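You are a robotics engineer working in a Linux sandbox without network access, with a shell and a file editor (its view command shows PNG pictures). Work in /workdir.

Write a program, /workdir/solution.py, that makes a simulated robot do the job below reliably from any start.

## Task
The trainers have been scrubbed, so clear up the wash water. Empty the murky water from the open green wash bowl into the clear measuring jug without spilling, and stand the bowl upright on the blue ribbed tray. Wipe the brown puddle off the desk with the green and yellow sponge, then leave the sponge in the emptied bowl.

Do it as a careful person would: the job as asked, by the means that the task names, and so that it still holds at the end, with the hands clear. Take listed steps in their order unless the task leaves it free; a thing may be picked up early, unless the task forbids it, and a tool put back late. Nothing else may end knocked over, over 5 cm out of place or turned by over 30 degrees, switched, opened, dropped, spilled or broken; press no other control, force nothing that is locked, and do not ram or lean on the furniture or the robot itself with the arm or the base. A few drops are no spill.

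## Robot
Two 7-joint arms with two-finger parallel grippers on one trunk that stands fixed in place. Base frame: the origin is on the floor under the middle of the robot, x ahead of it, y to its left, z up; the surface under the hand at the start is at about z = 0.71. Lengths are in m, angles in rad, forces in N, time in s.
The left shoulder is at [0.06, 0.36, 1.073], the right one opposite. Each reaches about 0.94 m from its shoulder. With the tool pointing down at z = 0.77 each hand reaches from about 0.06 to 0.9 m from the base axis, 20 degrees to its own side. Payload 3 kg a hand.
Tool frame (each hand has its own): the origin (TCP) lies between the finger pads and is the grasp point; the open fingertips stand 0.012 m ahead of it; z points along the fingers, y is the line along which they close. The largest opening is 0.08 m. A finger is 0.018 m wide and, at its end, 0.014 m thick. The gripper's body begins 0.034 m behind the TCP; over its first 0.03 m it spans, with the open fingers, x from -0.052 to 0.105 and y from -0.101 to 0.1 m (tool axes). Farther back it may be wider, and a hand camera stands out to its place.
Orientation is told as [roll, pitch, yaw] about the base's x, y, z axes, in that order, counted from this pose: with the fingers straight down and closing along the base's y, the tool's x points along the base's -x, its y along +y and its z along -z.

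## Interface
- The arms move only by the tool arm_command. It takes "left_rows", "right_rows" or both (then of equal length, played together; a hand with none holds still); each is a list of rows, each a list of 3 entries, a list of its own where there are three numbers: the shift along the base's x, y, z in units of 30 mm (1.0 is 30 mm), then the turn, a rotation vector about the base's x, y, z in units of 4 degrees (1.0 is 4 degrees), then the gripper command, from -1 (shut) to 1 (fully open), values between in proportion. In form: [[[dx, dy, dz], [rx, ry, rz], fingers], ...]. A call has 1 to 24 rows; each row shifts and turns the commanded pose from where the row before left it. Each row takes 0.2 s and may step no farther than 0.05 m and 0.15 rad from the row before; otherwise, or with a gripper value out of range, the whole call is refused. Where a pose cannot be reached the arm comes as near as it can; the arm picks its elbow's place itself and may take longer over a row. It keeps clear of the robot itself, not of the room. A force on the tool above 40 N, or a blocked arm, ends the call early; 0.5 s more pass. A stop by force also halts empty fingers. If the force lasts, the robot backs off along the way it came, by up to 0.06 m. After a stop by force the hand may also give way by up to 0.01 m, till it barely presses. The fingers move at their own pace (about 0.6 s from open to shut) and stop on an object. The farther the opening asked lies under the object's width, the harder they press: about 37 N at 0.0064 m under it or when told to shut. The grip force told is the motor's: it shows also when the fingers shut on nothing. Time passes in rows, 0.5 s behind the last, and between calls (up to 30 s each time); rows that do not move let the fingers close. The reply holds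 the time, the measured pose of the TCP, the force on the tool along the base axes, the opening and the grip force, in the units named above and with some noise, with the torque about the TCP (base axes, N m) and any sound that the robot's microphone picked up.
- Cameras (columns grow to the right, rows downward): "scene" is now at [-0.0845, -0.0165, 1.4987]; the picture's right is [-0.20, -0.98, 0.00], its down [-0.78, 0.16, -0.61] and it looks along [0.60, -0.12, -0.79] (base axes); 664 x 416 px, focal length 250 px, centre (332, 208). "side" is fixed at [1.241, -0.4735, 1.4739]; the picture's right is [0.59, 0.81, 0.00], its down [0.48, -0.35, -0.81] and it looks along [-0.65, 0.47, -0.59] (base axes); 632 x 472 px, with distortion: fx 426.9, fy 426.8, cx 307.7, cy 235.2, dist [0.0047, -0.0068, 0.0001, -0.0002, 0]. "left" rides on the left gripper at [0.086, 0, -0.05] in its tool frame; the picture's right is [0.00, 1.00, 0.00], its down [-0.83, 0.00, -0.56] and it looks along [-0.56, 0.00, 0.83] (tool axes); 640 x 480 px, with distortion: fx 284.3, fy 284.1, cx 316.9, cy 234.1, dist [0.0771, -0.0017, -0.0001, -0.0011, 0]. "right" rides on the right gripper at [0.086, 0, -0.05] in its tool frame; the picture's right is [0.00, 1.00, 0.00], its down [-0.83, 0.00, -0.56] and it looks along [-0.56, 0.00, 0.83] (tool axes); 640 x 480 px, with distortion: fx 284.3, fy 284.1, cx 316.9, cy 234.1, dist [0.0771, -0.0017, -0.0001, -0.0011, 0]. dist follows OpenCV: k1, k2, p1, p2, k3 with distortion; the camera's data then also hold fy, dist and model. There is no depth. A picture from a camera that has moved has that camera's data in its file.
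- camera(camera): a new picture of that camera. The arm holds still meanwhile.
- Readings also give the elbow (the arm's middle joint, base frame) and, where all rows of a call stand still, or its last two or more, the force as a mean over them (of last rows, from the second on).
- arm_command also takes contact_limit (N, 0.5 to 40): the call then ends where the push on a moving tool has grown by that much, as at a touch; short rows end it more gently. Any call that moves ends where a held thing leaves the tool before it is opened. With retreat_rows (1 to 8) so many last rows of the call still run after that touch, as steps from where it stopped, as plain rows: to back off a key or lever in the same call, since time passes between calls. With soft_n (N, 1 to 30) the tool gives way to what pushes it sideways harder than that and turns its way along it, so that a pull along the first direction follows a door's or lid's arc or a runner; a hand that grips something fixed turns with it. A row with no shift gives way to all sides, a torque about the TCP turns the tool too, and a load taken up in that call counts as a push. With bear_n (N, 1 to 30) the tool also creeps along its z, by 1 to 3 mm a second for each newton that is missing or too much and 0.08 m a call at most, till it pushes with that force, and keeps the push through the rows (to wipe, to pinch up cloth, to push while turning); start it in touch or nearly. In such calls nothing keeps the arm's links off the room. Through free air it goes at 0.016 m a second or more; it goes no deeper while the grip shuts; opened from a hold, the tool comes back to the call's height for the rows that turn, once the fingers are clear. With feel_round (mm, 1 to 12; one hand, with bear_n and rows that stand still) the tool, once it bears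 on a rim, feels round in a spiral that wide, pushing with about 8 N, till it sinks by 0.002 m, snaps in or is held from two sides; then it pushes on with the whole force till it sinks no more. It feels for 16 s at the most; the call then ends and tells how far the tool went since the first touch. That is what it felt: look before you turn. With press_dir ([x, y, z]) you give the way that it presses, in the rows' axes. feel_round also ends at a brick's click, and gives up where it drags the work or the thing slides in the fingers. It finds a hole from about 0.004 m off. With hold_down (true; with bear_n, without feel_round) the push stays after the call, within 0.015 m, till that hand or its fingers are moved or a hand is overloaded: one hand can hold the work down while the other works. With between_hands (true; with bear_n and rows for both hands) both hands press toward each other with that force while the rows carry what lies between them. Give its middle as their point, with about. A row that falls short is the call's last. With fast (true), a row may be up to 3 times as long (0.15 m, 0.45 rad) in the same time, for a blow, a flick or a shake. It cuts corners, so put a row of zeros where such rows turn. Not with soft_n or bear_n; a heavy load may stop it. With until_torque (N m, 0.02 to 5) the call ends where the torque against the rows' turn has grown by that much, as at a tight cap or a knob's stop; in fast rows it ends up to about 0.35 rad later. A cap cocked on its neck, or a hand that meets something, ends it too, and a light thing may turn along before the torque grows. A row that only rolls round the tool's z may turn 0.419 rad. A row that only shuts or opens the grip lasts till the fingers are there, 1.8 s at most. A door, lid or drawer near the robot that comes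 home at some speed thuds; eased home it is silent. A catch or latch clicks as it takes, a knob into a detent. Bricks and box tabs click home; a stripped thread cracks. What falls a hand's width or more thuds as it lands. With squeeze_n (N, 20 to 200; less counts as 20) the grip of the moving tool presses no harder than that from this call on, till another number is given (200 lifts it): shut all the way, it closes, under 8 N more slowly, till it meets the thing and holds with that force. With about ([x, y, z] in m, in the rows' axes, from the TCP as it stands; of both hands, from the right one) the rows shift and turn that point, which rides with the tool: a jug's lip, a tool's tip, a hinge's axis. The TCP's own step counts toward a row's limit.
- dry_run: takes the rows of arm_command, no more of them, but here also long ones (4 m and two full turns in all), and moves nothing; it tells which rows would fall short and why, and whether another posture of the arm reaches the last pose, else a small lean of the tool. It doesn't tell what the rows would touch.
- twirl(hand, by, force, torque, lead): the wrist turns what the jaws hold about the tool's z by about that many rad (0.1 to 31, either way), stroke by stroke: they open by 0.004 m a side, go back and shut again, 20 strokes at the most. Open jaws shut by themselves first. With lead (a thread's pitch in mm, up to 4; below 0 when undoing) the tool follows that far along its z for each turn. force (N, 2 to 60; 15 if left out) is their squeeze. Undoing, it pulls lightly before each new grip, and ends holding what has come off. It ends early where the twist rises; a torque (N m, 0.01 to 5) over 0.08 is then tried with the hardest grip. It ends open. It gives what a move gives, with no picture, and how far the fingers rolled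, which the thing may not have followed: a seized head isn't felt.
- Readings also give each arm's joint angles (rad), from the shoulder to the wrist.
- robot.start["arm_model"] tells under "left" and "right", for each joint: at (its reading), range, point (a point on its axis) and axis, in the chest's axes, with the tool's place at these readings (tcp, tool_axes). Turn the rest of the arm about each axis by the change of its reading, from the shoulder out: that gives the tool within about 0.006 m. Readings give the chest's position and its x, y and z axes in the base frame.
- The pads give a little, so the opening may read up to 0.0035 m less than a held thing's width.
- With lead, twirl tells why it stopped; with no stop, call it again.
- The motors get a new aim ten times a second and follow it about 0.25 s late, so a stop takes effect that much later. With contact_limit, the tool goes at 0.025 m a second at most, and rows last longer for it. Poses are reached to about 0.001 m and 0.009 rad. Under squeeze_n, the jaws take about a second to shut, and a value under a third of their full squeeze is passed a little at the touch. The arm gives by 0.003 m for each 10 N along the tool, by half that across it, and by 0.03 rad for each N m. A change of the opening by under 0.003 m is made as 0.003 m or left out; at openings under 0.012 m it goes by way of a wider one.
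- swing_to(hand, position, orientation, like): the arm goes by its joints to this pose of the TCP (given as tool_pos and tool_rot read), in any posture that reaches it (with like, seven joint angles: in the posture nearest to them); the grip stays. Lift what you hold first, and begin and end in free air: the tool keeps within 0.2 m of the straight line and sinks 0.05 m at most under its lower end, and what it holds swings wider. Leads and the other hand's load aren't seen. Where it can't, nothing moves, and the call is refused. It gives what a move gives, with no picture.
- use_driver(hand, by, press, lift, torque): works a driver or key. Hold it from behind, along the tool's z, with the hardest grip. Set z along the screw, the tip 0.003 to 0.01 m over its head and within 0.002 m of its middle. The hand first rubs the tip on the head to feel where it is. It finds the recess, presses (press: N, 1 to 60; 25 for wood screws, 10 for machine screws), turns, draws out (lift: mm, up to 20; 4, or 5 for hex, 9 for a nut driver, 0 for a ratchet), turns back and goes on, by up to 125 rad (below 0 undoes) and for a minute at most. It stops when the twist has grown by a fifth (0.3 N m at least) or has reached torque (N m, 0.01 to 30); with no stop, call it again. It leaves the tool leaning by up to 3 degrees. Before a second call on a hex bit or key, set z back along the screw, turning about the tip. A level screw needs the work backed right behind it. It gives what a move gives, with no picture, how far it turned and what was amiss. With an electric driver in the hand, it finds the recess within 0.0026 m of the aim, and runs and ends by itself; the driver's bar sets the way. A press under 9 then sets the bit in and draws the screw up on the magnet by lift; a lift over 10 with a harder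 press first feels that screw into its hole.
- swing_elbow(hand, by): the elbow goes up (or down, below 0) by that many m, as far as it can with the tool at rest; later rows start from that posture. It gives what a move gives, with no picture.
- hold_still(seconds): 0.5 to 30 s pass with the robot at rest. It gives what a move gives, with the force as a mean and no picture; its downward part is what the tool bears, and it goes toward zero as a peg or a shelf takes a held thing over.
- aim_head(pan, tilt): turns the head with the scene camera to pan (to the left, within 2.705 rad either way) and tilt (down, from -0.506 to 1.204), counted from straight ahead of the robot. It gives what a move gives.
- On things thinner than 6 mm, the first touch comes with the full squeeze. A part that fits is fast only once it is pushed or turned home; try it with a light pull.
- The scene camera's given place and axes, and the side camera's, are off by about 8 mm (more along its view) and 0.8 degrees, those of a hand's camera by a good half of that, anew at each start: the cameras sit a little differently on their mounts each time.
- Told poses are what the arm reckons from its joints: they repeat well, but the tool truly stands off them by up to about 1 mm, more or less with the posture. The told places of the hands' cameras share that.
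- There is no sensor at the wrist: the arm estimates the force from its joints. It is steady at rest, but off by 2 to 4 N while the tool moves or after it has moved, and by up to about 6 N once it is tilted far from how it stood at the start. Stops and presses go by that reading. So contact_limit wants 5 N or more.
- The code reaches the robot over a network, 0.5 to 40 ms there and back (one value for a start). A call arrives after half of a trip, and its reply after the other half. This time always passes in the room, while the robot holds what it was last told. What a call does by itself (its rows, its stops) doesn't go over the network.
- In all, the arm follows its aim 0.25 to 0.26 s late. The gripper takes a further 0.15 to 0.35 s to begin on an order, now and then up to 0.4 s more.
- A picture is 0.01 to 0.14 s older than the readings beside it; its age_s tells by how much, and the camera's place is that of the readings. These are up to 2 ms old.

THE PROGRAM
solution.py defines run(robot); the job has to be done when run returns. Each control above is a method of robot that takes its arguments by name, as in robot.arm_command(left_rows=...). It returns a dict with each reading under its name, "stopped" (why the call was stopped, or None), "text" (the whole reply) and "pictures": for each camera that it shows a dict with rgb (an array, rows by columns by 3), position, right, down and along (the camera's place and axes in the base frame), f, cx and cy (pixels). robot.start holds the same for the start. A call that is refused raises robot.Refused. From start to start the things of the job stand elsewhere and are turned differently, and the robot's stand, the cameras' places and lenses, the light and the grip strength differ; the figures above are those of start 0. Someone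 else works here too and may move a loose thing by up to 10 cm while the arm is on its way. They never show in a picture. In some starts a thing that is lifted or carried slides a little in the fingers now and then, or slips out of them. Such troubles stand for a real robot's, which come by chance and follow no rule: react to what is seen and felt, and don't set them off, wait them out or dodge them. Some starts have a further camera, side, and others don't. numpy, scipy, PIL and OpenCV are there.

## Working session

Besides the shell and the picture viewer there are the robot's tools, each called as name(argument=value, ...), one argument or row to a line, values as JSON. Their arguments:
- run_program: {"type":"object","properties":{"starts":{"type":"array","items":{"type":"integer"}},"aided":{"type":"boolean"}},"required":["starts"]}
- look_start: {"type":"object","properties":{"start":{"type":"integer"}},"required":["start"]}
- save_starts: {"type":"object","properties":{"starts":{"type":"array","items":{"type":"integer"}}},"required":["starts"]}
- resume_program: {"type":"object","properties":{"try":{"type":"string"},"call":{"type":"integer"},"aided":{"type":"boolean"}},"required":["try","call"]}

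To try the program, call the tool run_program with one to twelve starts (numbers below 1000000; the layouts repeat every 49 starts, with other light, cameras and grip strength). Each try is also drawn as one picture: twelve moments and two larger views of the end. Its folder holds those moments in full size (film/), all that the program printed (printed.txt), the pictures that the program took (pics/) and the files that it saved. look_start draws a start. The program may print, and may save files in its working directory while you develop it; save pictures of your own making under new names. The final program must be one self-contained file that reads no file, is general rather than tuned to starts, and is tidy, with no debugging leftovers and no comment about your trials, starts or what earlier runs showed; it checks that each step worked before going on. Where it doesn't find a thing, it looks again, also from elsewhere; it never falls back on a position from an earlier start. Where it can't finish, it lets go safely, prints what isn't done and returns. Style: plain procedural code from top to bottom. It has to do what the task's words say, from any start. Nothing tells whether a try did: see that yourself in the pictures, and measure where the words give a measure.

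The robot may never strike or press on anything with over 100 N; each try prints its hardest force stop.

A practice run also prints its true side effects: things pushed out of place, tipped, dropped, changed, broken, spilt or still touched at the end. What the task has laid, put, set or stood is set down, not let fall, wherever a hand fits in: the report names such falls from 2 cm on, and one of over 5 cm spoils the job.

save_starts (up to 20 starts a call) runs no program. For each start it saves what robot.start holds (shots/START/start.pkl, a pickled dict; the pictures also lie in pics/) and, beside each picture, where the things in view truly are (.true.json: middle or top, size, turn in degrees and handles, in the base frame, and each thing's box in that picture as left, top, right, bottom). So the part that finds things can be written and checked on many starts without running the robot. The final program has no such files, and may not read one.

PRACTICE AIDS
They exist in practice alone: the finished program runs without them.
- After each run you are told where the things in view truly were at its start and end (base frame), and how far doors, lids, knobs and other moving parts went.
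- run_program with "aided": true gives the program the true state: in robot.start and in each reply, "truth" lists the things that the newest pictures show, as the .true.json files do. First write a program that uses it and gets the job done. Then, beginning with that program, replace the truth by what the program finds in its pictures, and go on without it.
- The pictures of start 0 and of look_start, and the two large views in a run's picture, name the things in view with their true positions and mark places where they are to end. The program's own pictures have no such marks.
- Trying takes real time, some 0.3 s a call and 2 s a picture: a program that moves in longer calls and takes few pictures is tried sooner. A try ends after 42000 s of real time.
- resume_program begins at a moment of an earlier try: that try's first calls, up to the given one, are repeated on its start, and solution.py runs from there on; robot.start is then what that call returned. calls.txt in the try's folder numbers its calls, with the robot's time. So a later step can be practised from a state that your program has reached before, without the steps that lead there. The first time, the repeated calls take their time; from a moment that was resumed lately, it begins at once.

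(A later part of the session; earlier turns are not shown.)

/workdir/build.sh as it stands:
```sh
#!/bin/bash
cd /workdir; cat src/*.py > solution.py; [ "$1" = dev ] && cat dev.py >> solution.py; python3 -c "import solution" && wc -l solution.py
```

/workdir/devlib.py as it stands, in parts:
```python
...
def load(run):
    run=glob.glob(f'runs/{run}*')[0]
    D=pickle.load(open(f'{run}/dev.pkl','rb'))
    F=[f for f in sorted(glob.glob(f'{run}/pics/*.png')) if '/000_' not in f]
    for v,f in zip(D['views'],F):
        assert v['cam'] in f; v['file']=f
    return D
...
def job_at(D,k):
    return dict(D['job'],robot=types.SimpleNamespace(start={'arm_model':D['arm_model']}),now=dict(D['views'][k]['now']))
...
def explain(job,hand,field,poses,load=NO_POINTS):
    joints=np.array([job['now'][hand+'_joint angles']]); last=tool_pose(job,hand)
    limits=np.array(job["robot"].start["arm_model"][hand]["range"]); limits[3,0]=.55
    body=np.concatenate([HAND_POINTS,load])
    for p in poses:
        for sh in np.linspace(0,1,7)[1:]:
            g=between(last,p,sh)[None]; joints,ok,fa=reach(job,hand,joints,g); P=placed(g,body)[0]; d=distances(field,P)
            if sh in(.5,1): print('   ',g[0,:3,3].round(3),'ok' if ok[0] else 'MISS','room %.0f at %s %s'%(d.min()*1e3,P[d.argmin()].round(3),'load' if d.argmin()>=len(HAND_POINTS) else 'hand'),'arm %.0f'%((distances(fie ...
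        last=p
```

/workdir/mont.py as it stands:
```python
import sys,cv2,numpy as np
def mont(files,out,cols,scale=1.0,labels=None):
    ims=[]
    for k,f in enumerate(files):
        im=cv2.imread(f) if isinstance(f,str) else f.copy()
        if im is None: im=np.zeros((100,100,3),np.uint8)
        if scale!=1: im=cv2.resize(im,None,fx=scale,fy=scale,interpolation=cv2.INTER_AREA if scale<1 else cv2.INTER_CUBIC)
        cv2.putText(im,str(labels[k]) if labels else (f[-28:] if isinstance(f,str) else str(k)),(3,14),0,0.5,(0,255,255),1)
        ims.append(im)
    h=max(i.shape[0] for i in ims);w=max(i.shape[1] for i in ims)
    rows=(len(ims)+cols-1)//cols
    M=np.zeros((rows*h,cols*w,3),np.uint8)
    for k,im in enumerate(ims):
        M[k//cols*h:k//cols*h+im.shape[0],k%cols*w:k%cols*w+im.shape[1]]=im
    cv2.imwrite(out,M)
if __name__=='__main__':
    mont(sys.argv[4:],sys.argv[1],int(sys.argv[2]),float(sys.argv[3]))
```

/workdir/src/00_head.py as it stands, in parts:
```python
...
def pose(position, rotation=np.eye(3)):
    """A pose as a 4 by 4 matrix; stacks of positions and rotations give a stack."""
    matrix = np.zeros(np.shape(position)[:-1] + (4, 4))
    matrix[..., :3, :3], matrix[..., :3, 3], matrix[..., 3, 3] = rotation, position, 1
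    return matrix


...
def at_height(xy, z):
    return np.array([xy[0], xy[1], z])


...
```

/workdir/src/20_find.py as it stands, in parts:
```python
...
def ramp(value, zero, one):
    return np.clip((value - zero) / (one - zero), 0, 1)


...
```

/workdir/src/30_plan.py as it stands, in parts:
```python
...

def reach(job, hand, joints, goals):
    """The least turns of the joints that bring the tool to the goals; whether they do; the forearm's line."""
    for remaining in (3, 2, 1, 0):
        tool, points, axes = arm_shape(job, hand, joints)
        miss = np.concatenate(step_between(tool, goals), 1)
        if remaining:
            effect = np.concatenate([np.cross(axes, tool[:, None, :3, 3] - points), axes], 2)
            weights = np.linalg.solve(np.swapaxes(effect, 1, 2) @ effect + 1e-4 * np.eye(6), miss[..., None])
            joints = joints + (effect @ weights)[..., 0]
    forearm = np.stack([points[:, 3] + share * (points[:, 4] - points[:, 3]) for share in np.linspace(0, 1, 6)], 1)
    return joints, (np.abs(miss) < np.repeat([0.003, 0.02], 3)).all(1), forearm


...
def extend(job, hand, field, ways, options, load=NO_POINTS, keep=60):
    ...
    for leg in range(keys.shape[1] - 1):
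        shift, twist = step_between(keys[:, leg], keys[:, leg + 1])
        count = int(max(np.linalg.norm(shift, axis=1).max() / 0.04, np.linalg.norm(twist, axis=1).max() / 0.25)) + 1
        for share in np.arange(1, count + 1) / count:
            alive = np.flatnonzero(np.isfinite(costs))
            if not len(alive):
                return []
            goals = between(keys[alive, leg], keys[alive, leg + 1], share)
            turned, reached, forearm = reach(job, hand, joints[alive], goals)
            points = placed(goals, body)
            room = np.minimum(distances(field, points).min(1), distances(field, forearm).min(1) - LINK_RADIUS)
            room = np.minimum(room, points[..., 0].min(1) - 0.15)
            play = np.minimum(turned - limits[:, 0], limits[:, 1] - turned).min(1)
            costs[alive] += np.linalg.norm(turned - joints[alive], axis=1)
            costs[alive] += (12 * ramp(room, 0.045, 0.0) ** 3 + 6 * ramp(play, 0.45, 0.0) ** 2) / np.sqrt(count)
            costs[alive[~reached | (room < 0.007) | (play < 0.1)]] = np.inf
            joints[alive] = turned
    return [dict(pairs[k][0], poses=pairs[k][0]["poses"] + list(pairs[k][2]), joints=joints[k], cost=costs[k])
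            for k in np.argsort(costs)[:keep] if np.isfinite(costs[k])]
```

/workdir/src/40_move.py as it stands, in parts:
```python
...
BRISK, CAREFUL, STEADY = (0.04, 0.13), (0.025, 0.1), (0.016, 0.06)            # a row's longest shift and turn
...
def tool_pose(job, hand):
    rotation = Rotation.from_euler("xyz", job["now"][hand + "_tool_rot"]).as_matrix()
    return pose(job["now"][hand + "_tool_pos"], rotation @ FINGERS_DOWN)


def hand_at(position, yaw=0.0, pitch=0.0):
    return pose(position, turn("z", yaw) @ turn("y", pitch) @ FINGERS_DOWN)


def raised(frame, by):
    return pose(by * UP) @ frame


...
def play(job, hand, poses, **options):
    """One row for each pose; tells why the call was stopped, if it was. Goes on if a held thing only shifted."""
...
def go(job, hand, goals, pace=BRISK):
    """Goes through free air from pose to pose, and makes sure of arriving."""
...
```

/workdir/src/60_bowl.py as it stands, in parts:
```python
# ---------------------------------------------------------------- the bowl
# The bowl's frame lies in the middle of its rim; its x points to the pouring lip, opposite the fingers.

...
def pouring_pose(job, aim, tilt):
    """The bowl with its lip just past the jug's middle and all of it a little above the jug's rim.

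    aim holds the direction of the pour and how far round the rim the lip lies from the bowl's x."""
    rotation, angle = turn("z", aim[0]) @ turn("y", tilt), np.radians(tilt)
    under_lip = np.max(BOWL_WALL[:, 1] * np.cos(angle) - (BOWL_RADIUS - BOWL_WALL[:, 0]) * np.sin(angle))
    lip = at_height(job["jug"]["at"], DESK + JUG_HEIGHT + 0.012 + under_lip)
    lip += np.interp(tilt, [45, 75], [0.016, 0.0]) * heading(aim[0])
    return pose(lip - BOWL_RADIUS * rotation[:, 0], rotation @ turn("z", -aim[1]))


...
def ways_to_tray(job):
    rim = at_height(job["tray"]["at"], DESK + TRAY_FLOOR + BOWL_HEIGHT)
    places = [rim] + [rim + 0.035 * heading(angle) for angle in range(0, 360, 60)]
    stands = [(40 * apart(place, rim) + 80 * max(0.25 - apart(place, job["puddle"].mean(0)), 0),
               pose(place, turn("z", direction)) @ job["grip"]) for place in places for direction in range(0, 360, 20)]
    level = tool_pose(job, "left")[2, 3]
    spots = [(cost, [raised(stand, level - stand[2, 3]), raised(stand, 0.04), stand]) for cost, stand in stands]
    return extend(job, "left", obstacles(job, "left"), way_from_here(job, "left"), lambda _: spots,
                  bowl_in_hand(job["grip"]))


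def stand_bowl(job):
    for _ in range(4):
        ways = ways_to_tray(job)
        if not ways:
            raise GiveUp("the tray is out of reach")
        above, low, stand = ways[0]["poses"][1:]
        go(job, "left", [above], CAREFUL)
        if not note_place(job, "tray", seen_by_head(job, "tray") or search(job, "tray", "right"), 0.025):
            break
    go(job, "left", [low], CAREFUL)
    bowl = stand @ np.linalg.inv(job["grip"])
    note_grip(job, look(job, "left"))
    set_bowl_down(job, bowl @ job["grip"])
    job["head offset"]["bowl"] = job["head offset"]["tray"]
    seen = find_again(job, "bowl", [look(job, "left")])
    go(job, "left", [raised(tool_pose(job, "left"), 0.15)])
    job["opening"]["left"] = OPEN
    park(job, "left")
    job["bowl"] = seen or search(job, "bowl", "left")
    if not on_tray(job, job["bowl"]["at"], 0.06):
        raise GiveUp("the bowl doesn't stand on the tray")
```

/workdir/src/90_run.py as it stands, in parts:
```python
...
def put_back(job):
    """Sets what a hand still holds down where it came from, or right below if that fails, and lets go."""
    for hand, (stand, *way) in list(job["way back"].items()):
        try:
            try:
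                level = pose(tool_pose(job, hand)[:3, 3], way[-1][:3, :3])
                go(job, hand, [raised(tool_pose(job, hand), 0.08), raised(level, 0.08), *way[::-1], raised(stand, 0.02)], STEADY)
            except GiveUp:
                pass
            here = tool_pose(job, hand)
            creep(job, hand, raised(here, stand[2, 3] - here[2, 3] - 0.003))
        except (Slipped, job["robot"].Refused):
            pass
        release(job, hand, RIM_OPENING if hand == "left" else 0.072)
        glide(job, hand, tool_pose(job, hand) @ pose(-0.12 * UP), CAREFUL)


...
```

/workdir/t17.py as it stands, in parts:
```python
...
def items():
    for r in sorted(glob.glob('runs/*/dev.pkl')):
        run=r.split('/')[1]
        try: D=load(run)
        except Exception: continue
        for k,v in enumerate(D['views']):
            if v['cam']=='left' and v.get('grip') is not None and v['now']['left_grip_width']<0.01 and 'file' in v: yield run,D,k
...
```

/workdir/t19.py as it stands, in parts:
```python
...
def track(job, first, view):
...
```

resume_program(
  try="027_start124",
  call=63,
)

```text
start 124: the program ran to its end; ended at 108 s after 5 calls; force stops 0; side effects: bowl is still touched; sponge was laid on the spill, not wiped over it; picture: runs/032_start124/film.png
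truly, at the start (base frame, m): wash bowl middle [0.716, 0.396, 0.755], turned -78.0 degrees; measuring jug middle [0.69, 0.12, 0.782], turned -27.0 degrees; drying tray top [0.37, -0.05, 0.717], turned -90.0 degrees; sponge middle [0.618, -0.26, 0.726]; lamp head middle [0.978, 0.264, 1.054], turned to 0.1 degrees (shut 0.0, open 30.0); black tin lid middle [0.508, -0.285, 0.727], turned -90.0 degrees
truly, at the end (base frame, m): wash bowl middle [0.704, 0.204, 0.909], turned -96.0 degrees; measuring jug middle [0.69, 0.12, 0.782], turned -27.0 degrees; drying tray top [0.37, -0.05, 0.717], turned -90.0 degrees; sponge middle [0.618, -0.26, 0.726]; lamp head middle [0.978, 0.264, 1.054], turned to 0.1 degrees (shut 0.0, open 30.0); left trainer middle [0.96, 0.191, 0.763], turned 1.0 degrees; lamp switch middle [1.028, 0.285, 1.127], turned to 60.0 degrees (shut 0.0, open 60.0); left insole middle [0.915, -0.009, 0.712], turned 8.0 degrees; right insole middle [0.919, -0.018, 0.716], turned 6.0 degrees; desk lamp middle [1.104, 0.323, 0.909], turned -90.0 degrees; nail brush middle [0.51, -0.395, 0.727], turned -102.0 degrees; insole ball middle [1.005, 0.002, 0.712], turned to -0.0 degrees (shut -50.0, open 65.0)
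truly, parts that move: lamp head turns from 0 (shut) to 30 (open) degrees: 0.1 at the start, 0.1 to 0.1 on the way, 0.1 at the end; lamp switch turns from 0 (shut) to 60 (open) degrees: 60 at the start, 60 to 60 on the way, 60 at the end; insole ball turns from -50 (shut) to 65 (open) degrees: -0 at the start, -0 to -0 on the way, -0 at the end
(np.float64(-109.84391284230148), 0) 0.0037
```

```bash
cd /workdir; python3 mkpour.py 027_start124 -0.028 0
```

```text
1306 solution.py
```

resume_program(
  try="027_start124",
  call=63,
)

```text
start 124: the program ran to its end; ended at 108 s after 5 calls; force stops 0; side effects: spilled 4 ml or g; bowl is still touched; sponge was laid on the spill, not wiped over it; picture: runs/033_start124/film.png
truly, at the start (base frame, m): wash bowl middle [0.716, 0.396, 0.755], turned -78.0 degrees; measuring jug middle [0.69, 0.12, 0.782], turned -27.0 degrees; drying tray top [0.37, -0.05, 0.717], turned -90.0 degrees; sponge middle [0.618, -0.26, 0.726]; lamp head middle [0.978, 0.264, 1.054], turned to 0.1 degrees (shut 0.0, open 30.0); black tin lid middle [0.508, -0.285, 0.727], turned -90.0 degrees
truly, at the end (base frame, m): wash bowl middle [0.709, 0.215, 0.909], turned -96.0 degrees; measuring jug middle [0.69, 0.12, 0.782], turned -27.0 degrees; drying tray top [0.37, -0.05, 0.717], turned -90.0 degrees; sponge middle [0.618, -0.26, 0.726]; lamp head middle [0.978, 0.264, 1.054], turned to 0.1 degrees (shut 0.0, open 30.0); left trainer middle [0.96, 0.191, 0.763], turned 1.0 degrees; lamp switch middle [1.028, 0.285, 1.127], turned to 60.0 degrees (shut 0.0, open 60.0); left insole middle [0.915, -0.009, 0.712], turned 8.0 degrees; desk lamp middle [1.104, 0.323, 0.909], turned -90.0 degrees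; right insole middle [0.919, -0.018, 0.716], turned 6.0 degrees; nail brush middle [0.51, -0.395, 0.727], turned -102.0 degrees
truly, parts that move: lamp head turns from 0 (shut) to 30 (open) degrees: 0.1 at the start, 0.1 to 0.1 on the way, 0.1 at the end; lamp switch turns from 0 (shut) to 60 (open) degrees: 60 at the start, 60 to 60 on the way, 60 at the end
(np.float64(-109.84391284230148), 0) 0.0037
```

```bash
cd /workdir
sed -i 's/np.interp(tilt, \[45, 75\], \[0.016, 0.0\])/np.interp(tilt, [45, 75], [0.006, -0.002])/' src/60_bowl.py
cat > t23.py <<'E'
from devlib import *
import sys
ims=[];labs=[]
for run in sorted(glob.glob('runs/027*')+glob.glob('runs/025*')+glob.glob('runs/024*')):
    try: D=load(run[5:])
    except Exception as e: print(run,e); continue
    ks=[k for k,v in enumerate(D['views']) if v['who']=='take_bowl' and v['cam']=='left']
    C=[l.split() for l in open(run+'/calls.txt')]
    h=[i for i,c in enumerate(C) if c[-1]=='hold_still']
    call=h and max(int(c[0]) for c in C[:h[0]] if c[-1]=='camera')
    ims.append(cv2.imread(D['views'][ks[0]]['file'])); labs.append(f'{run[5:]} call {call}')
mont(ims,'v/a.png',6,0.42,labs)
E
python3 t23.py
```

```text
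(no output)
```

View /workdir/v/a.png

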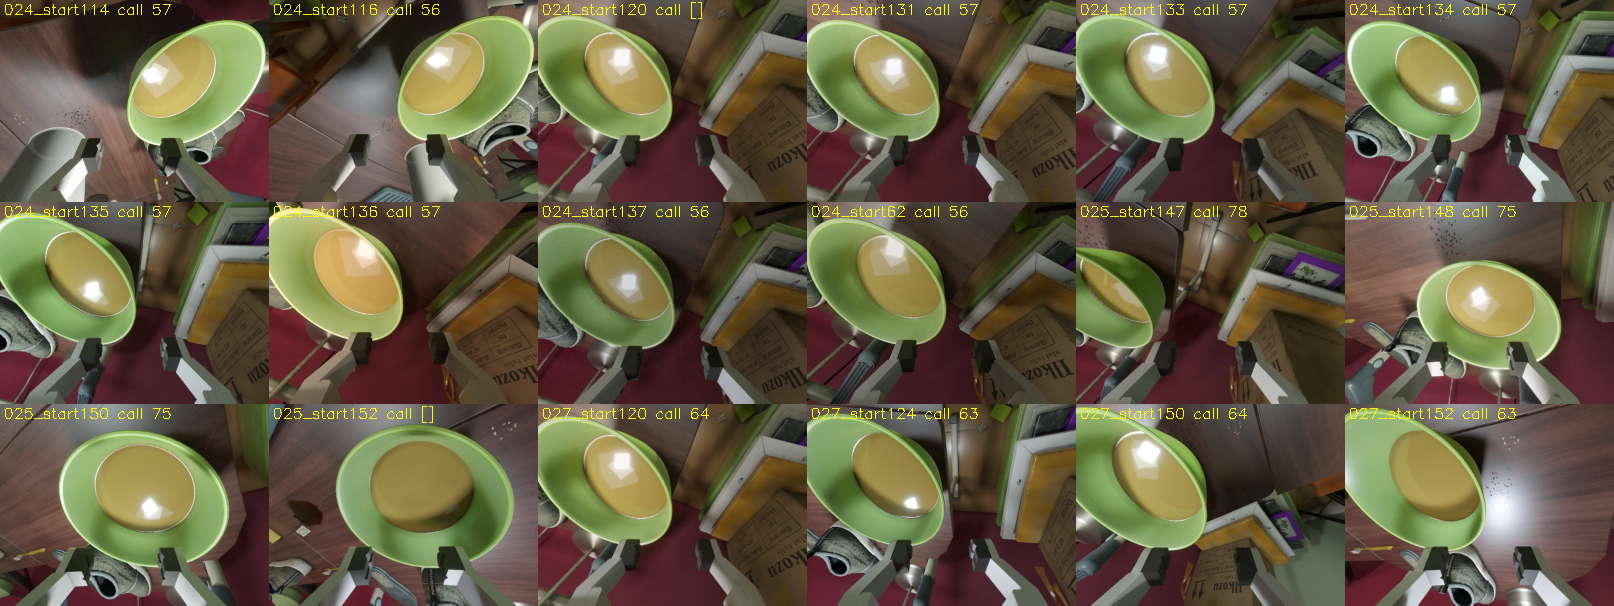

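```bash
cd /workdir && python3 mkpour.py 027_start150 -0.013 0
```

```text
1306 solution.py
```

resume_program(
  try="027_start150",
  call=64,
)

```text
start 150: the program ran to its end; ended at 114 s after 5 calls; force stops 0; side effects: bowl is still touched; sponge was laid on the spill, not wiped over it; picture: runs/034_start150/film.png
truly, at the start (base frame, m): wash bowl middle [0.767, 0.303, 0.755], turned -173.0 degrees; measuring jug middle [0.492, 0.28, 0.782], turned -49.0 degrees; drying tray top [0.352, -0.051, 0.717], turned -92.0 degrees; sponge middle [0.66, -0.399, 0.726]
truly, at the end (base frame, m): wash bowl middle [0.518, 0.372, 0.91], turned 111.0 degrees; measuring jug middle [0.492, 0.28, 0.782], turned -49.0 degrees; drying tray top [0.352, -0.051, 0.717], turned -92.0 degrees; sponge middle [0.66, -0.399, 0.726]; nail brush middle [0.51, -0.445, 0.727], turned -102.0 degrees; black tin lid middle [0.508, -0.335, 0.727], turned -90.0 degrees; black polish tin middle [0.508, -0.335, 0.719], turned -90.0 degrees
truly, parts that move: lamp head turns from 0 (shut) to 30 (open) degrees: 0.1 at the start, 0.1 to 0.1 on the way, 0.1 at the end; left desk drawer slides from 0 (shut) to 260 (open) mm: 0 at the start, 0 to 0 on the way, 0 at the end
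(np.float64(-113.63327632892891), 0) 0.003
```

```bash
cd /workdir && python3 mkpour.py 027_start150 0.013 0
```

```text
1306 solution.py
```

resume_program(
  try="027_start150",
  call=64,
)

```text
start 150: the program ran to its end; ended at 114 s after 5 calls; force stops 0; side effects: bowl is still touched; sponge was laid on the spill, not wiped over it; picture: runs/035_start150/film.png
truly, at the start (base frame, m): wash bowl middle [0.767, 0.303, 0.755], turned -173.0 degrees; measuring jug middle [0.492, 0.28, 0.782], turned -49.0 degrees; drying tray top [0.352, -0.051, 0.717], turned -92.0 degrees; sponge middle [0.66, -0.399, 0.726]
truly, at the end (base frame, m): wash bowl middle [0.508, 0.348, 0.911], turned 111.0 degrees; measuring jug middle [0.492, 0.28, 0.782], turned -49.0 degrees; drying tray top [0.352, -0.051, 0.717], turned -92.0 degrees; sponge middle [0.66, -0.399, 0.726]; nail brush middle [0.51, -0.445, 0.727], turned -102.0 degrees; black tin lid middle [0.508, -0.335, 0.727], turned -90.0 degrees; black polish tin middle [0.508, -0.335, 0.719], turned -90.0 degrees
(np.float64(-113.57598054941583), 0) 0.003
```

```bash
cd /workdir; python3 mkpour.py 027_start152 -0.013 0
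```

```text
1306 solution.py
```

resume_program(
  try="027_start152",
  call=63,
)

```text
start 152: the program ran to its end; ended at 113 s after 5 calls; force stops 0; side effects: bowl is still touched; sponge was laid on the spill, not wiped over it; picture: runs/036_start152/film.png
truly, at the start (base frame, m): wash bowl middle [0.715, 0.189, 0.755], turned -23.0 degrees; measuring jug middle [0.472, 0.295, 0.782], turned 88.0 degrees; drying tray top [0.391, 0.001, 0.717], turned 6.0 degrees; sponge middle [0.669, -0.333, 0.726]; black tin lid middle [0.558, -0.335, 0.727], turned -90.0 degrees; black polish tin middle [0.558, -0.335, 0.719], turned -90.0 degrees
truly, at the end (base frame, m): wash bowl middle [0.533, 0.346, 0.91], turned -52.0 degrees; measuring jug middle [0.472, 0.295, 0.782], turned 88.0 degrees; drying tray top [0.391, 0.001, 0.717], turned 6.0 degrees; sponge middle [0.669, -0.333, 0.726]; nail brush middle [0.56, -0.445, 0.727], turned -102.0 degrees
truly, parts that move: left desk drawer slides from 0 (shut) to 260 (open) mm: 0 at the start, 0 to 0 on the way, 0 at the end; lamp head turns from 0 (shut) to 30 (open) degrees: 0.1 at the start, 0.1 to 0.1 on the way, 0.1 at the end; lamp switch turns from 0 (shut) to 60 (open) degrees: 60 at the start, 60 to 60 on the way, 60 at the end; insole ball turns from -50 (shut) to 65 (open) degrees: -0 at the start, -0 to -0 on the way, -0 at the end
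(np.float64(-133.10353590253686), 0) 0.003
```

```bash
cd /workdir && python3 mkpour.py 027_start152 0.013 0
```

```text
1306 solution.py
```

resume_program(
  try="027_start152",
  call=63,
)

```text
start 152: the program ran to its end; ended at 112 s after 5 calls; force stops 0; side effects: bowl is still touched; sponge was laid on the spill, not wiped over it; picture: runs/037_start152/film.png
truly, at the start (base frame, m): wash bowl middle [0.715, 0.189, 0.755], turned -23.0 degrees; measuring jug middle [0.472, 0.295, 0.782], turned 88.0 degrees; drying tray top [0.391, 0.001, 0.717], turned 6.0 degrees; sponge middle [0.669, -0.333, 0.726]; black tin lid middle [0.558, -0.335, 0.727], turned -90.0 degrees; black polish tin middle [0.558, -0.335, 0.719], turned -90.0 degrees
truly, at the end (base frame, m): wash bowl middle [0.515, 0.327, 0.911], turned -52.0 degrees; measuring jug middle [0.472, 0.295, 0.782], turned 88.0 degrees; drying tray top [0.391, 0.001, 0.717], turned 6.0 degrees; sponge middle [0.669, -0.333, 0.726]; nail brush middle [0.56, -0.445, 0.727], turned -102.0 degrees
(np.float64(-133.10220192261568), 0) 0.003
```

```bash
cd /workdir
python3 - <<'E'
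import re
def sub(f,a,b):
    s=open(f).read(); assert s.count(a)==1,(f,a,s.count(a)); open(f,'w').write(s.replace(a,b))
f='src/60_bowl.py'
sub(f,'''    level = tool_pose(job, "left")[2, 3]
    spots = [(cost, [raised(stand, level - stand[2, 3]), raised(stand, 0.04), stand]) for cost, stand in stands]
''','''    rises = [(50 * by, raised(tool_pose(job, "left"), by)) for by in (0.0, 0.04)]
    spots = [(cost + extra, [rise, raised(stand, rise[2, 3] - stand[2, 3]), raised(stand, 0.04), stand])
             for cost, stand in stands for extra, rise in rises]
''')
sub(f,'''        above, low, stand = ways[0]["poses"][1:]
        go(job, "left", [above], CAREFUL)
''','''        rise, above, low, stand = ways[0]["poses"][1:]
        go(job, "left", [rise, above], CAREFUL)
''')
sub(f,"# The bowl's frame lies in the middle of its rim; its x points to the pouring lip, opposite the fingers.","# The bowl's frame lies in the middle of its rim; its x points away from the fingers.")
E
awk 'length>120{print FILENAME":"FNR": "$0}' src/*.py; python3 -m pyflakes --version 2>/dev/null; cat src/*.py > /tmp/s.py; python3 - <<'E'
import re,ast
s=open('/tmp/s.py').read()
t=ast.parse(s)
names=[]
for n in t.body:
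    if isinstance(n,(ast.FunctionDef,ast.ClassDef)): names.append(n.name)
    elif isinstance(n,ast.Assign):
        names+= [x.id for x in ast.walk(n.targets[0]) if isinstance(x,ast.Name)]
for n in names:
    c=len(re.findall(r'\b'+n+r'\b',s))
    if c<2: print('unused',n)
import collections
print([n for n,c in collections.Counter(names).items() if c>1])
for fn in t.body:
    if isinstance(fn,ast.FunctionDef):
        st={x.id for x in ast.walk(fn) if isinstance(x,ast.Name) and isinstance(x.ctx,ast.Store)}|{a.arg for a in fn.args.args}
        ld={x.id for x in ast.walk(fn) if isinstance(x,ast.Name) and isinstance(x.ctx,ast.Load)}
        if st-ld-{'_'}: print(fn.name,'unused locals',st-ld-{'_'})
        if st&set(names): print(fn.name,'shadows',st&set(names))
E
```

```text
src/10_camera.py:158:         return np.concatenate([(gaps * np.sqrt(tolerance ** 2 * np.log1p(size / tolerance ** 2) / size)).ravel(), scaled])
src/70_sponge.py:111:             if play(job, "right", [hand_at(at_height(place, level), yaw) for place in track[first:first + 24]], bear_n=6):
src/90_run.py:24:                 go(job, hand, [raised(tool_pose(job, hand), 0.08), raised(level, 0.08), *way[::-1], raised(stand, 0.02)], STEADY)
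[]
around shadows {'reach'}
shared_marks shadows {'reach'}
stereo_points shadows {'reach'}
ring_scores shadows {'reach'}
best_oblong shadows {'reach'}
extend shadows {'play'}
brown_remains shadows {'reach'}
```

```bash
cd /workdir && python3 - <<'E'
def sub(f,a,b,n=1):
    s=open(f).read(); assert s.count(a)==n,(f,a,s.count(a)); open(f,'w').write(s.replace(a,b))
f='src/30_plan.py'
sub(f,'def reach(job','def joints_for(job')
sub(f,'= reach(job, hand','= joints_for(job, hand')
sub(f,'            play = np.minimum','            leeway = np.minimum')
sub(f,'ramp(play, 0.45','ramp(leeway, 0.45')
sub(f,'(play < 0.1)','(leeway < 0.1)')
sub('devlib.py','=reach(job','=joints_for(job')
sub('src/10_camera.py','''        return np.concatenate([(gaps * np.sqrt(tolerance ** 2 * np.log1p(size / tolerance ** 2) / size)).ravel(), scaled])
''','''        weights = np.sqrt(tolerance ** 2 * np.log1p(size / tolerance ** 2) / size)
        return np.concatenate([(gaps * weights).ravel(), scaled])
''')
sub('src/70_sponge.py','''            if play(job, "right", [hand_at(at_height(place, level), yaw) for place in track[first:first + 24]], bear_n=6):
''','''            poses = [hand_at(at_height(place, level), yaw) for place in track[first:first + 24]]
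            if play(job, "right", poses, bear_n=6):
''')
sub('src/90_run.py','''                level = pose(tool_pose(job, hand)[:3, 3], way[-1][:3, :3])
                go(job, hand, [raised(tool_pose(job, hand), 0.08), raised(level, 0.08), *way[::-1], raised(stand, 0.02)], STEADY)
''','''                high = raised(tool_pose(job, hand), 0.08)
                go(job, hand, [high, pose(high[:3, 3], way[-1][:3, :3]), *way[::-1], raised(stand, 0.02)], STEADY)
''')
E
awk 'length>120{print FILENAME":"FNR": "$0}' src/*.py; ./build.sh dev
cat > t24.py <<'E'
from devlib import *
D=load('029_start124'); job=job_at(D,21); job['tray']=D['job']['tray']
t=time.time(); w=ways_to_tray(job); print(len(w),time.time()-t,w and (w[0]['cost'],[p[:3,3] for p in w[0]['poses']]))
D=load('027_start124'); k=[k for k,v in enumerate(D['views']) if v['who']=='pour'][0]; job=job_at(D,k); job['grip']=D['views'][k]['used']
t=time.time(); w=ways_to_tray(job); print(len(w),time.time()-t,w and (w[0]['cost'],[p[:3,3] for p in w[0]['poses']]))
E
python3 t24.py
```

```text
1309 solution.pyTraceback (most recent call last):
  File "/workdir/t24.py", line 2, in <module>
    D=load('029_start124'); job=job_at(D,21); job['tray']=D['job']['tray']
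  File "/workdir/devlib.py", line 10, in load
    assert v['cam'] in f; v['file']=f
           ^^^^^^^^^^^^^
AssertionError
```

```bash
cd /workdir && sed -i "s/^D=load('029_start124');/D=pickle.load(open('runs\/029_start124\/dev.pkl','rb'));/" t24.py && python3 t24.py
```

```text
60 0.3010890483856201 (np.float64(4.129110778781602), [array([0.744 , 0.304 , 0.9504]), array([0.744 , 0.304 , 0.9904]), array([ 0.4431, -0.0237,  0.9904]), array([ 0.4431, -0.0237,  0.8391]), array([ 0.4431, -0.0237,  0.7991])])
60 0.3871927261352539 (np.float64(3.771490756661695), [array([0.7448, 0.304 , 0.9519]), array([0.7448, 0.304 , 0.9919]), array([ 0.4446, -0.0491,  0.9919]), array([ 0.4446, -0.0491,  0.8275]), array([ 0.4446, -0.0491,  0.7875])])
```

run_program(
  starts=[153,154,155,156,157,158,159,160,161,162,163,164],
)

```text
start 153: the program ran to its end; ended at 246 s after 144 calls; force stops 0; side effects: none; picture: runs/038_start153/film.png
truly, at the start (base frame, m): wash bowl middle [0.778, 0.24, 0.755], turned -3.0 degrees; measuring jug middle [0.462, 0.201, 0.782], turned 43.0 degrees; drying tray top [0.37, -0.15, 0.717], turned -90.0 degrees; sponge middle [0.634, -0.549, 0.726]; lamp head middle [0.978, 0.164, 1.054], turned to 0.1 degrees (shut 0.0, open 30.0); lamp switch middle [1.028, 0.186, 1.127], turned to 60.0 degrees (shut 0.0, open 60.0)
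truly, at the end (base frame, m): wash bowl middle [0.366, -0.147, 0.762], turned -97.0 degrees; measuring jug middle [0.462, 0.201, 0.782], turned 43.0 degrees; drying tray top [0.37, -0.15, 0.717], turned -90.0 degrees; sponge middle [0.367, -0.145, 0.742]; black tin lid middle [0.508, -0.385, 0.727], turned -90.0 degrees; tripod column middle [0.4, 0.84, 1.246], slid to 0.0009 (shut 0.0, open 0.38); nail brush middle [0.51, -0.495, 0.727], turned -102.0 degrees; black polish tin middle [0.508, -0.385, 0.719], turned -90.0 degrees
truly, parts that move: lamp head turns from 0 (shut) to 30 (open) degrees: 0.1 at the start, 0.1 to 0.1 on the way, 0.1 at the end; lamp switch turns from 0 (shut) to 60 (open) degrees: 60 at the start, 60 to 60 on the way, 60 at the end; tripod column slides from 0 (shut) to 380 (open) mm: 0.9 at the start, 0.9 to 0.9 on the way, 0.9 at the end; left desk drawer slides from 0 (shut) to 260 (open) mm: 0 at the start, 0 to 0 on the way, 0 at the end; right desk drawer slides from 0 (shut) to 260 (open) mm: 0 at the start, 0 to 0 on the way, 0 at the end; insole ball turns from -50 (shut) to 65 (open) degrees: -0 at the start, -0 to -0 on the way, -0 at the end; insole ball turns from -50 (shut) to 65 (open) degrees: -0 at the start, -0 to -0 on the way, -0 at the end; insole ball turns from -50 (shut) to 65 (open) degrees: -0 at the start, -0 to -0 on the way, -0 at the end
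The bowl slipped out of the fingers; water may have been spilt

start 154: the program ran to its end; ended at 210 s after 122 calls; force stops 0; side effects: none; picture: runs/038_start154/film.png
truly, at the start (base frame, m): wash bowl middle [0.786, 0.325, 0.755], turned -137.0 degrees; measuring jug middle [0.638, 0.066, 0.782], turned -67.0 degrees; drying tray top [0.38, -0.05, 0.717], turned 179.0 degrees; sponge middle [0.684, -0.434, 0.726]
truly, at the end (base frame, m): wash bowl middle [0.382, -0.048, 0.762], turned 136.0 degrees; measuring jug middle [0.638, 0.066, 0.782], turned -67.0 degrees; drying tray top [0.38, -0.05, 0.717], turned 179.0 degrees; sponge middle [0.38, -0.047, 0.742]; nail brush middle [0.56, -0.445, 0.727], turned -102.0 degrees
truly, parts that move: left desk drawer slides from 0 (shut) to 260 (open) mm: 0 at the start, 0 to 0 on the way, 0 at the end; lamp head turns from 0 (shut) to 30 (open) degrees: 0.1 at the start, 0.1 to 0.1 on the way, 0.1 at the end; right desk drawer slides from 0 (shut) to 260 (open) mm: 0 at the start, 0 to 0 on the way, 0 at the end; insole ball turns from -50 (shut) to 65 (open) degrees: -0 at the start, -0 to -0 on the way, -0 at the end; insole ball turns from -50 (shut) to 65 (open) degrees: -0 at the start, -0 to -0 on the way, -0 at the end; insole ball turns from -50 (shut) to 65 (open) degrees: -0 at the start, -0 to -0 on the way, -0 at the end

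start 155: the program ran to its end; ended at 212 s after 125 calls; force stops 0; side effects: none; picture: runs/038_start155/film.png
truly, at the start (base frame, m): wash bowl middle [0.879, 0.242, 0.755], turned -90.0 degrees; measuring jug middle [0.679, 0.269, 0.782], turned 148.0 degrees; drying tray top [0.359, -0.008, 0.717], turned -178.0 degrees; sponge middle [0.631, -0.367, 0.726]; sticker middle [0.662, -0.23, 0.71], turned -80.0 degrees
truly, at the end (base frame, m): wash bowl middle [0.393, -0.007, 0.762], turned -127.0 degrees; measuring jug middle [0.679, 0.269, 0.782], turned 148.0 degrees; drying tray top [0.359, -0.008, 0.717], turned -178.0 degrees; sponge middle [0.392, -0.006, 0.742]; black tin lid middle [0.508, -0.385, 0.727], turned -90.0 degrees; nail brush middle [0.51, -0.495, 0.727], turned -102.0 degrees; black polish tin middle [0.508, -0.385, 0.719], turned -90.0 degrees
truly, parts that move: lamp head turns from 0 (shut) to 30 (open) degrees: 0.1 at the start, 0.1 to 0.1 on the way, 0.1 at the end; lamp switch turns from 0 (shut) to 60 (open) degrees: 60 at the start, 60 to 60 on the way, 60 at the end; insole ball turns from -50 (shut) to 65 (open) degrees: -0 at the start, -0 to -0 on the way, -0 at the end; left desk drawer slides from 0 (shut) to 260 (open) mm: 0 at the start, 0 to 0 on the way, 0 at the end; right desk drawer slides from 0 (shut) to 260 (open) mm: 0 at the start, 0 to 0 on the way, 0 at the end

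start 156: the program ran to its end; ended at 223 s after 123 calls; force stops 0; side effects: none; picture: runs/038_start156/film.png
truly, at the start (base frame, m): wash bowl middle [0.845, 0.354, 0.755], turned 7.0 degrees; measuring jug middle [0.677, 0.064, 0.782], turned -92.0 degrees; drying tray top [0.37, -0.1, 0.717], turned -90.0 degrees; sponge middle [0.78, -0.251, 0.726]
truly, at the end (base frame, m): wash bowl middle [0.367, -0.103, 0.762], turned -99.0 degrees; measuring jug middle [0.677, 0.064, 0.782], turned -92.0 degrees; drying tray top [0.37, -0.1, 0.717], turned -90.0 degrees; sponge middle [0.366, -0.104, 0.742]; nail brush middle [0.51, -0.445, 0.727], turned -102.0 degrees; black tin lid middle [0.508, -0.335, 0.727], turned -90.0 degrees; black polish tin middle [0.508, -0.335, 0.719], turned -90.0 degrees
truly, parts that move: lamp head turns from 0 (shut) to 30 (open) degrees: 0.1 at the start, 0.1 to 0.1 on the way, 0.1 at the end; left desk drawer slides from 0 (shut) to 260 (open) mm: 0 at the start, 0 to 0 on the way, 0 at the end; lamp switch turns from 0 (shut) to 60 (open) degrees: 60 at the start, 60 to 60 on the way, 60 at the end; insole ball turns from -50 (shut) to 65 (open) degrees: -0 at the start, -0 to -0 on the way, -0 at the end; right desk drawer slides from 0 (shut) to 260 (open) mm: 0 at the start, 0 to 0 on the way, 0 at the end; insole toe turns from -50 (shut) to 65 (open) degrees: -0 at the start, -0 to -0 on the way, -0 at the end; insole toe turns from -50 (shut) to 65 (open) degrees: -0 at the start, -0 to -0 on the way, -0 at the end; insole ball turns from -50 (shut) to 65 (open) degrees: -0 at the start, -0 to -0 on the way, -0 at the end

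start 157: the program ran to its end; ended at 209 s after 125 calls; force stops 0; side effects: none; picture: runs/038_start157/film.png
truly, at the start (base frame, m): wash bowl middle [0.845, 0.313, 0.755], turned 108.0 degrees; measuring jug middle [0.568, 0.304, 0.782], turned -167.0 degrees; drying tray top [0.337, -0.005, 0.717], turned 0.0 degrees; sponge middle [0.74, -0.166, 0.726]; sticker middle [0.662, -0.18, 0.71], turned -81.0 degrees
truly, at the end (base frame, m): wash bowl middle [0.335, -0.004, 0.762], turned 18.0 degrees; measuring jug middle [0.568, 0.304, 0.782], turned -167.0 degrees; drying tray top [0.337, -0.005, 0.717], turned 0.0 degrees; sponge middle [0.337, -0.004, 0.741]
truly, parts that move: lamp head turns from 0 (shut) to 30 (open) degrees: 0.1 at the start, 0.1 to 0.1 on the way, 0.1 at the end; left desk drawer slides from 0 (shut) to 260 (open) mm: 0 at the start, 0 to 0 on the way, 0 at the end; lamp switch turns from 0 (shut) to 60 (open) degrees: 60 at the start, 60 to 60 on the way, 60 at the end; insole ball turns from -50 (shut) to 65 (open) degrees: -0 at the start, -0 to -0 on the way, -0 at the end; insole ball turns from -50 (shut) to 65 (open) degrees: -0 at the start, -0 to -0 on the way, -0 at the end; insole toe turns from -50 (shut) to 65 (open) degrees: -0 at the start, -0 to -0 on the way, -0 at the end; insole toe turns from -50 (shut) to 65 (open) degrees: -0 at the start, -0 to -0 on the way, -0 at the end

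start 158: the program ran to its end; ended at 208 s after 120 calls; force stops 0; side effects: none; picture: runs/038_start158/film.png
truly, at the start (base frame, m): wash bowl middle [0.857, 0.315, 0.755], turned -90.0 degrees; measuring jug middle [0.686, 0.042, 0.782], turned 13.0 degrees; drying tray top [0.37, -0.1, 0.717], turned -90.0 degrees; sponge middle [0.649, -0.363, 0.726]; lamp head middle [0.978, 0.214, 1.054], turned to 0.1 degrees (shut 0.0, open 30.0)
truly, at the end (base frame, m): wash bowl middle [0.369, -0.1, 0.762], turned 161.0 degrees; measuring jug middle [0.686, 0.042, 0.782], turned 13.0 degrees; drying tray top [0.37, -0.1, 0.717], turned -90.0 degrees; sponge middle [0.368, -0.101, 0.742]; nail brush middle [0.51, -0.445, 0.727], turned -102.0 degrees; black tin lid middle [0.508, -0.335, 0.727], turned -90.0 degrees; black polish tin middle [0.508, -0.335, 0.719], turned -90.0 degrees
truly, parts that move: lamp head turns from 0 (shut) to 30 (open) degrees: 0.1 at the start, 0.1 to 0.1 on the way, 0.1 at the end; left desk drawer slides from 0 (shut) to 260 (open) mm: 0 at the start, 0 to 0 on the way, 0 at the end; lamp switch turns from 0 (shut) to 60 (open) degrees: 60 at the start, 60 to 60 on the way, 60 at the end; insole ball turns from -50 (shut) to 65 (open) degrees: -0 at the start, -0 to -0 on the way, -0 at the end; insole toe turns from -50 (shut) to 65 (open) degrees: -0 at the start, -0 to -0 on the way, -0 at the end; right desk drawer slides from 0 (shut) to 260 (open) mm: 0 at the start, 0 to 0 on the way, 0 at the end; insole ball turns from -50 (shut) to 65 (open) degrees: -0 at the start, -0 to -0 on the way, -0 at the end; insole ball turns from -50 (shut) to 65 (open) degrees: -0 at the start, -0 to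 -0 on the way, -0 at the end

start 159: the program ran to its end; ended at 202 s after 119 calls; force stops 0; side effects: none; picture: runs/038_start159/film.png
truly, at the start (base frame, m): wash bowl middle [0.696, 0.304, 0.755], turned 136.0 degrees; measuring jug middle [0.397, 0.169, 0.782], turned -87.0 degrees; drying tray top [0.37, -0.1, 0.717], turned -90.0 degrees; sponge middle [0.593, -0.45, 0.726]
truly, at the end (base frame, m): wash bowl middle [0.369, -0.099, 0.762], turned 71.0 degrees; measuring jug middle [0.397, 0.169, 0.782], turned -87.0 degrees; drying tray top [0.37, -0.1, 0.717], turned -90.0 degrees; sponge middle [0.369, -0.1, 0.742]; nail brush middle [0.51, -0.445, 0.727], turned -102.0 degrees; black tin lid middle [0.508, -0.335, 0.727], turned -90.0 degrees; black polish tin middle [0.508, -0.335, 0.719], turned -90.0 degrees
truly, parts that move: lamp head turns from 0 (shut) to 30 (open) degrees: 0.1 at the start, 0.1 to 0.1 on the way, 0.1 at the end; left desk drawer slides from 0 (shut) to 260 (open) mm: 0 at the start, 0 to 0 on the way, 0 at the end; right desk drawer slides from 0 (shut) to 260 (open) mm: 0 at the start, 0 to 0 on the way, 0 at the end; insole ball turns from -50 (shut) to 65 (open) degrees: -0 at the start, -0 to -0 on the way, -0 at the end; insole ball turns from -50 (shut) to 65 (open) degrees: -0 at the start, -0 to -0 on the way, -0 at the end; insole ball turns from -50 (shut) to 65 (open) degrees: -0 at the start, -0 to -0 on the way, -0 at the end

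start 160: the program ran to its end; ended at 205 s after 120 calls; force stops 0; side effects: none; picture: runs/038_start160/film.png
truly, at the start (base frame, m): wash bowl middle [0.863, 0.382, 0.755], turned 84.0 degrees; measuring jug middle [0.651, 0.329, 0.782], turned 106.0 degrees; drying tray top [0.344, -0.027, 0.717], turned 0.0 degrees; sponge middle [0.619, -0.378, 0.726]; lamp head middle [0.978, 0.264, 1.054], turned to 0.1 degrees (shut 0.0, open 30.0)
truly, at the end (base frame, m): wash bowl middle [0.342, -0.027, 0.762], turned -54.0 degrees; measuring jug middle [0.651, 0.329, 0.782], turned 106.0 degrees; drying tray top [0.344, -0.027, 0.717], turned 0.0 degrees; sponge middle [0.342, -0.029, 0.741]; nail brush middle [0.51, -0.395, 0.727], turned -102.0 degrees; black tin lid middle [0.508, -0.285, 0.727], turned -90.0 degrees
truly, parts that move: lamp head turns from 0 (shut) to 30 (open) degrees: 0.1 at the start, 0.1 to 0.1 on the way, 0.1 at the end; left desk drawer slides from 0 (shut) to 260 (open) mm: 0 at the start, 0 to 0 on the way, 0 at the end; lamp switch turns from 0 (shut) to 60 (open) degrees: 60 at the start, 60 to 60 on the way, 60 at the end; right desk drawer slides from 0 (shut) to 260 (open) mm: 0 at the start, 0 to 0 on the way, 0 at the end; insole ball turns from -50 (shut) to 65 (open) degrees: -0 at the start, -0 to -0 on the way, -0 at the end; insole ball turns from -50 (shut) to 65 (open) degrees: -0 at the start, -0 to -0 on the way, -0 at the end

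start 161: the program ran to its end; ended at 208 s after 119 calls; force stops 0; side effects: none; picture: runs/038_start161/film.png
truly, at the start (base frame, m): wash bowl middle [0.795, 0.369, 0.755], turned 4.0 degrees; measuring jug middle [0.522, 0.238, 0.782], turned -178.0 degrees; drying tray top [0.37, -0.05, 0.717], turned -90.0 degrees; sponge middle [0.633, -0.305, 0.726]
truly, at the end (base frame, m): wash bowl middle [0.369, -0.052, 0.762], turned -104.0 degrees; measuring jug middle [0.522, 0.238, 0.782], turned -178.0 degrees; drying tray top [0.37, -0.05, 0.717], turned -90.0 degrees; sponge middle [0.371, -0.052, 0.742]; nail brush middle [0.51, -0.395, 0.727], turned -102.0 degrees
truly, parts that move: lamp head turns from 0 (shut) to 30 (open) degrees: 0.1 at the start, 0.1 to 0.1 on the way, 0.1 at the end; left desk drawer slides from 0 (shut) to 260 (open) mm: 0 at the start, 0 to 0 on the way, 0 at the end; right desk drawer slides from 0 (shut) to 260 (open) mm: 0 at the start, 0 to 0 on the way, 0 at the end; insole ball turns from -50 (shut) to 65 (open) degrees: -0 at the start, -0 to -0 on the way, -0 at the end; insole ball turns from -50 (shut) to 65 (open) degrees: -0 at the start, -0 to -0 on the way, -0 at the end

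start 162: the program ran to its end; ended at 244 s after 145 calls; force stops 0; side effects: none; picture: runs/038_start162/film.png
truly, at the start (base frame, m): wash bowl middle [0.836, 0.32, 0.755], turned 67.0 degrees; measuring jug middle [0.518, 0.248, 0.782], turned -158.0 degrees; drying tray top [0.378, -0.063, 0.717], turned 177.0 degrees; sponge middle [0.747, -0.155, 0.726]
truly, at the end (base frame, m): wash bowl middle [0.377, -0.064, 0.762], turned -45.0 degrees; measuring jug middle [0.518, 0.248, 0.782], turned -158.0 degrees; drying tray top [0.378, -0.063, 0.717], turned 177.0 degrees; sponge middle [0.376, -0.065, 0.742]; nail brush middle [0.51, -0.445, 0.727], turned -102.0 degrees; black tin lid middle [0.508, -0.335, 0.727], turned -90.0 degrees; black polish tin middle [0.508, -0.335, 0.719], turned -90.0 degrees
truly, parts that move: lamp head turns from 0 (shut) to 30 (open) degrees: 0.1 at the start, 0.1 to 0.1 on the way, 0.1 at the end; left desk drawer slides from 0 (shut) to 260 (open) mm: 0 at the start, 0 to 0 on the way, 0 at the end; lamp switch turns from 0 (shut) to 60 (open) degrees: 60 at the start, 60 to 60 on the way, 60 at the end; right desk drawer slides from 0 (shut) to 260 (open) mm: 0 at the start, 0 to 0 on the way, 0 at the end; insole ball turns from -50 (shut) to 65 (open) degrees: -0 at the start, -0 to -0 on the way, -0 at the end; insole ball turns from -50 (shut) to 65 (open) degrees: -0 at the start, -0 to -0 on the way, -0 at the end; insole toe turns from -50 (shut) to 65 (open) degrees: -0 at the start, -0 to -0 on the way, -0 at the end; insole toe turns from -50 (shut) to 65 (open) degrees: -0 at the start, -0 to -0 on the way, -0 at the end
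The bowl slid in the fingers; water may have been spilt

start 163: the program ran to its end; ended at 214 s after 121 calls; force stops 0; side effects: none; picture: runs/038_start163/film.png
truly, at the start (base frame, m): wash bowl middle [0.946, 0.307, 0.755], turned -103.0 degrees; measuring jug middle [0.707, 0.203, 0.782], turned -104.0 degrees; drying tray top [0.396, -0.001, 0.717], turned -85.0 degrees; sponge middle [0.667, -0.348, 0.726]
truly, at the end (base frame, m): wash bowl middle [0.393, 0.002, 0.762], turned 179.0 degrees; measuring jug middle [0.707, 0.203, 0.782], turned -104.0 degrees; drying tray top [0.396, -0.001, 0.717], turned -85.0 degrees; sponge middle [0.394, 0.001, 0.742]; nail brush middle [0.56, -0.445, 0.727], turned -102.0 degrees
truly, parts that move: left desk drawer slides from 0 (shut) to 260 (open) mm: 0 at the start, 0 to 0 on the way, 0 at the end; lamp head turns from 0 (shut) to 30 (open) degrees: 0.1 at the start, 0.1 to 0.1 on the way, 0.1 at the end; lamp switch turns from 0 (shut) to 60 (open) degrees: 60 at the start, 60 to 60 on the way, 60 at the end; insole ball turns from -50 (shut) to 65 (open) degrees: -0 at the start, -0 to -0 on the way, -0 at the end; insole ball turns from -50 (shut) to 65 (open) degrees: -0 at the start, -0 to -0 on the way, -0 at the end; insole ball turns from -50 (shut) to 65 (open) degrees: -0 at the start, -0 to -0 on the way, -0 at the end; insole toe turns from -50 (shut) to 65 (open) degrees: -0 at the start, -0 to -0 on the way, -0 at the end; right desk drawer slides from 0 (shut) to 260 (open) mm: 0 at the start, 0 to 0 on the way, 0 at the end

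start 164: the program ran to its end; ended at 203 s after 120 calls; force stops 0; side effects: none; picture: runs/038_start164/film.png
truly, at the start (base frame, m): wash bowl middle [0.828, 0.309, 0.755], turned -76.0 degrees; measuring jug middle [0.636, 0.076, 0.782], turned -15.0 degrees; drying tray top [0.316, -0.089, 0.717], turned -180.0 degrees; sponge middle [0.638, -0.268, 0.726]; lamp head middle [0.978, 0.214, 1.054], turned to 0.1 degrees (shut 0.0, open 30.0); right trainer middle [0.78, -0.45, 0.758], turned -90.0 degrees; black tin lid middle [0.508, -0.335, 0.727], turned -90.0 degrees; nail brush middle [0.51, -0.445, 0.727], turned -102.0 degrees
truly, at the end (base frame, m): wash bowl middle [0.316, -0.088, 0.762], turned 164.0 degrees; measuring jug middle [0.636, 0.076, 0.782], turned -15.0 degrees; drying tray top [0.316, -0.089, 0.717], turned -180.0 degrees; sponge middle [0.316, -0.087, 0.742]; nail brush middle [0.51, -0.445, 0.727], turned -102.0 degrees; black tin lid middle [0.508, -0.335, 0.727], turned -90.0 degrees; black polish tin middle [0.508, -0.335, 0.719], turned -90.0 degrees
truly, parts that move: lamp head turns from 0 (shut) to 30 (open) degrees: 0.1 at the start, 0.1 to 0.1 on the way, 0.1 at the end; left desk drawer slides from 0 (shut) to 260 (open) mm: 0 at the start, 0 to 0 on the way, 0 at the end; right desk drawer slides from 0 (shut) to 260 (open) mm: 0 at the start, 0 to 0 on the way, 0 at the end; insole ball turns from -50 (shut) to 65 (open) degrees: -0 at the start, -0 to -0 on the way, -0 at the end; insole ball turns from -50 (shut) to 65 (open) degrees: -0 at the start, -0 to -0 on the way, -0 at the end
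```

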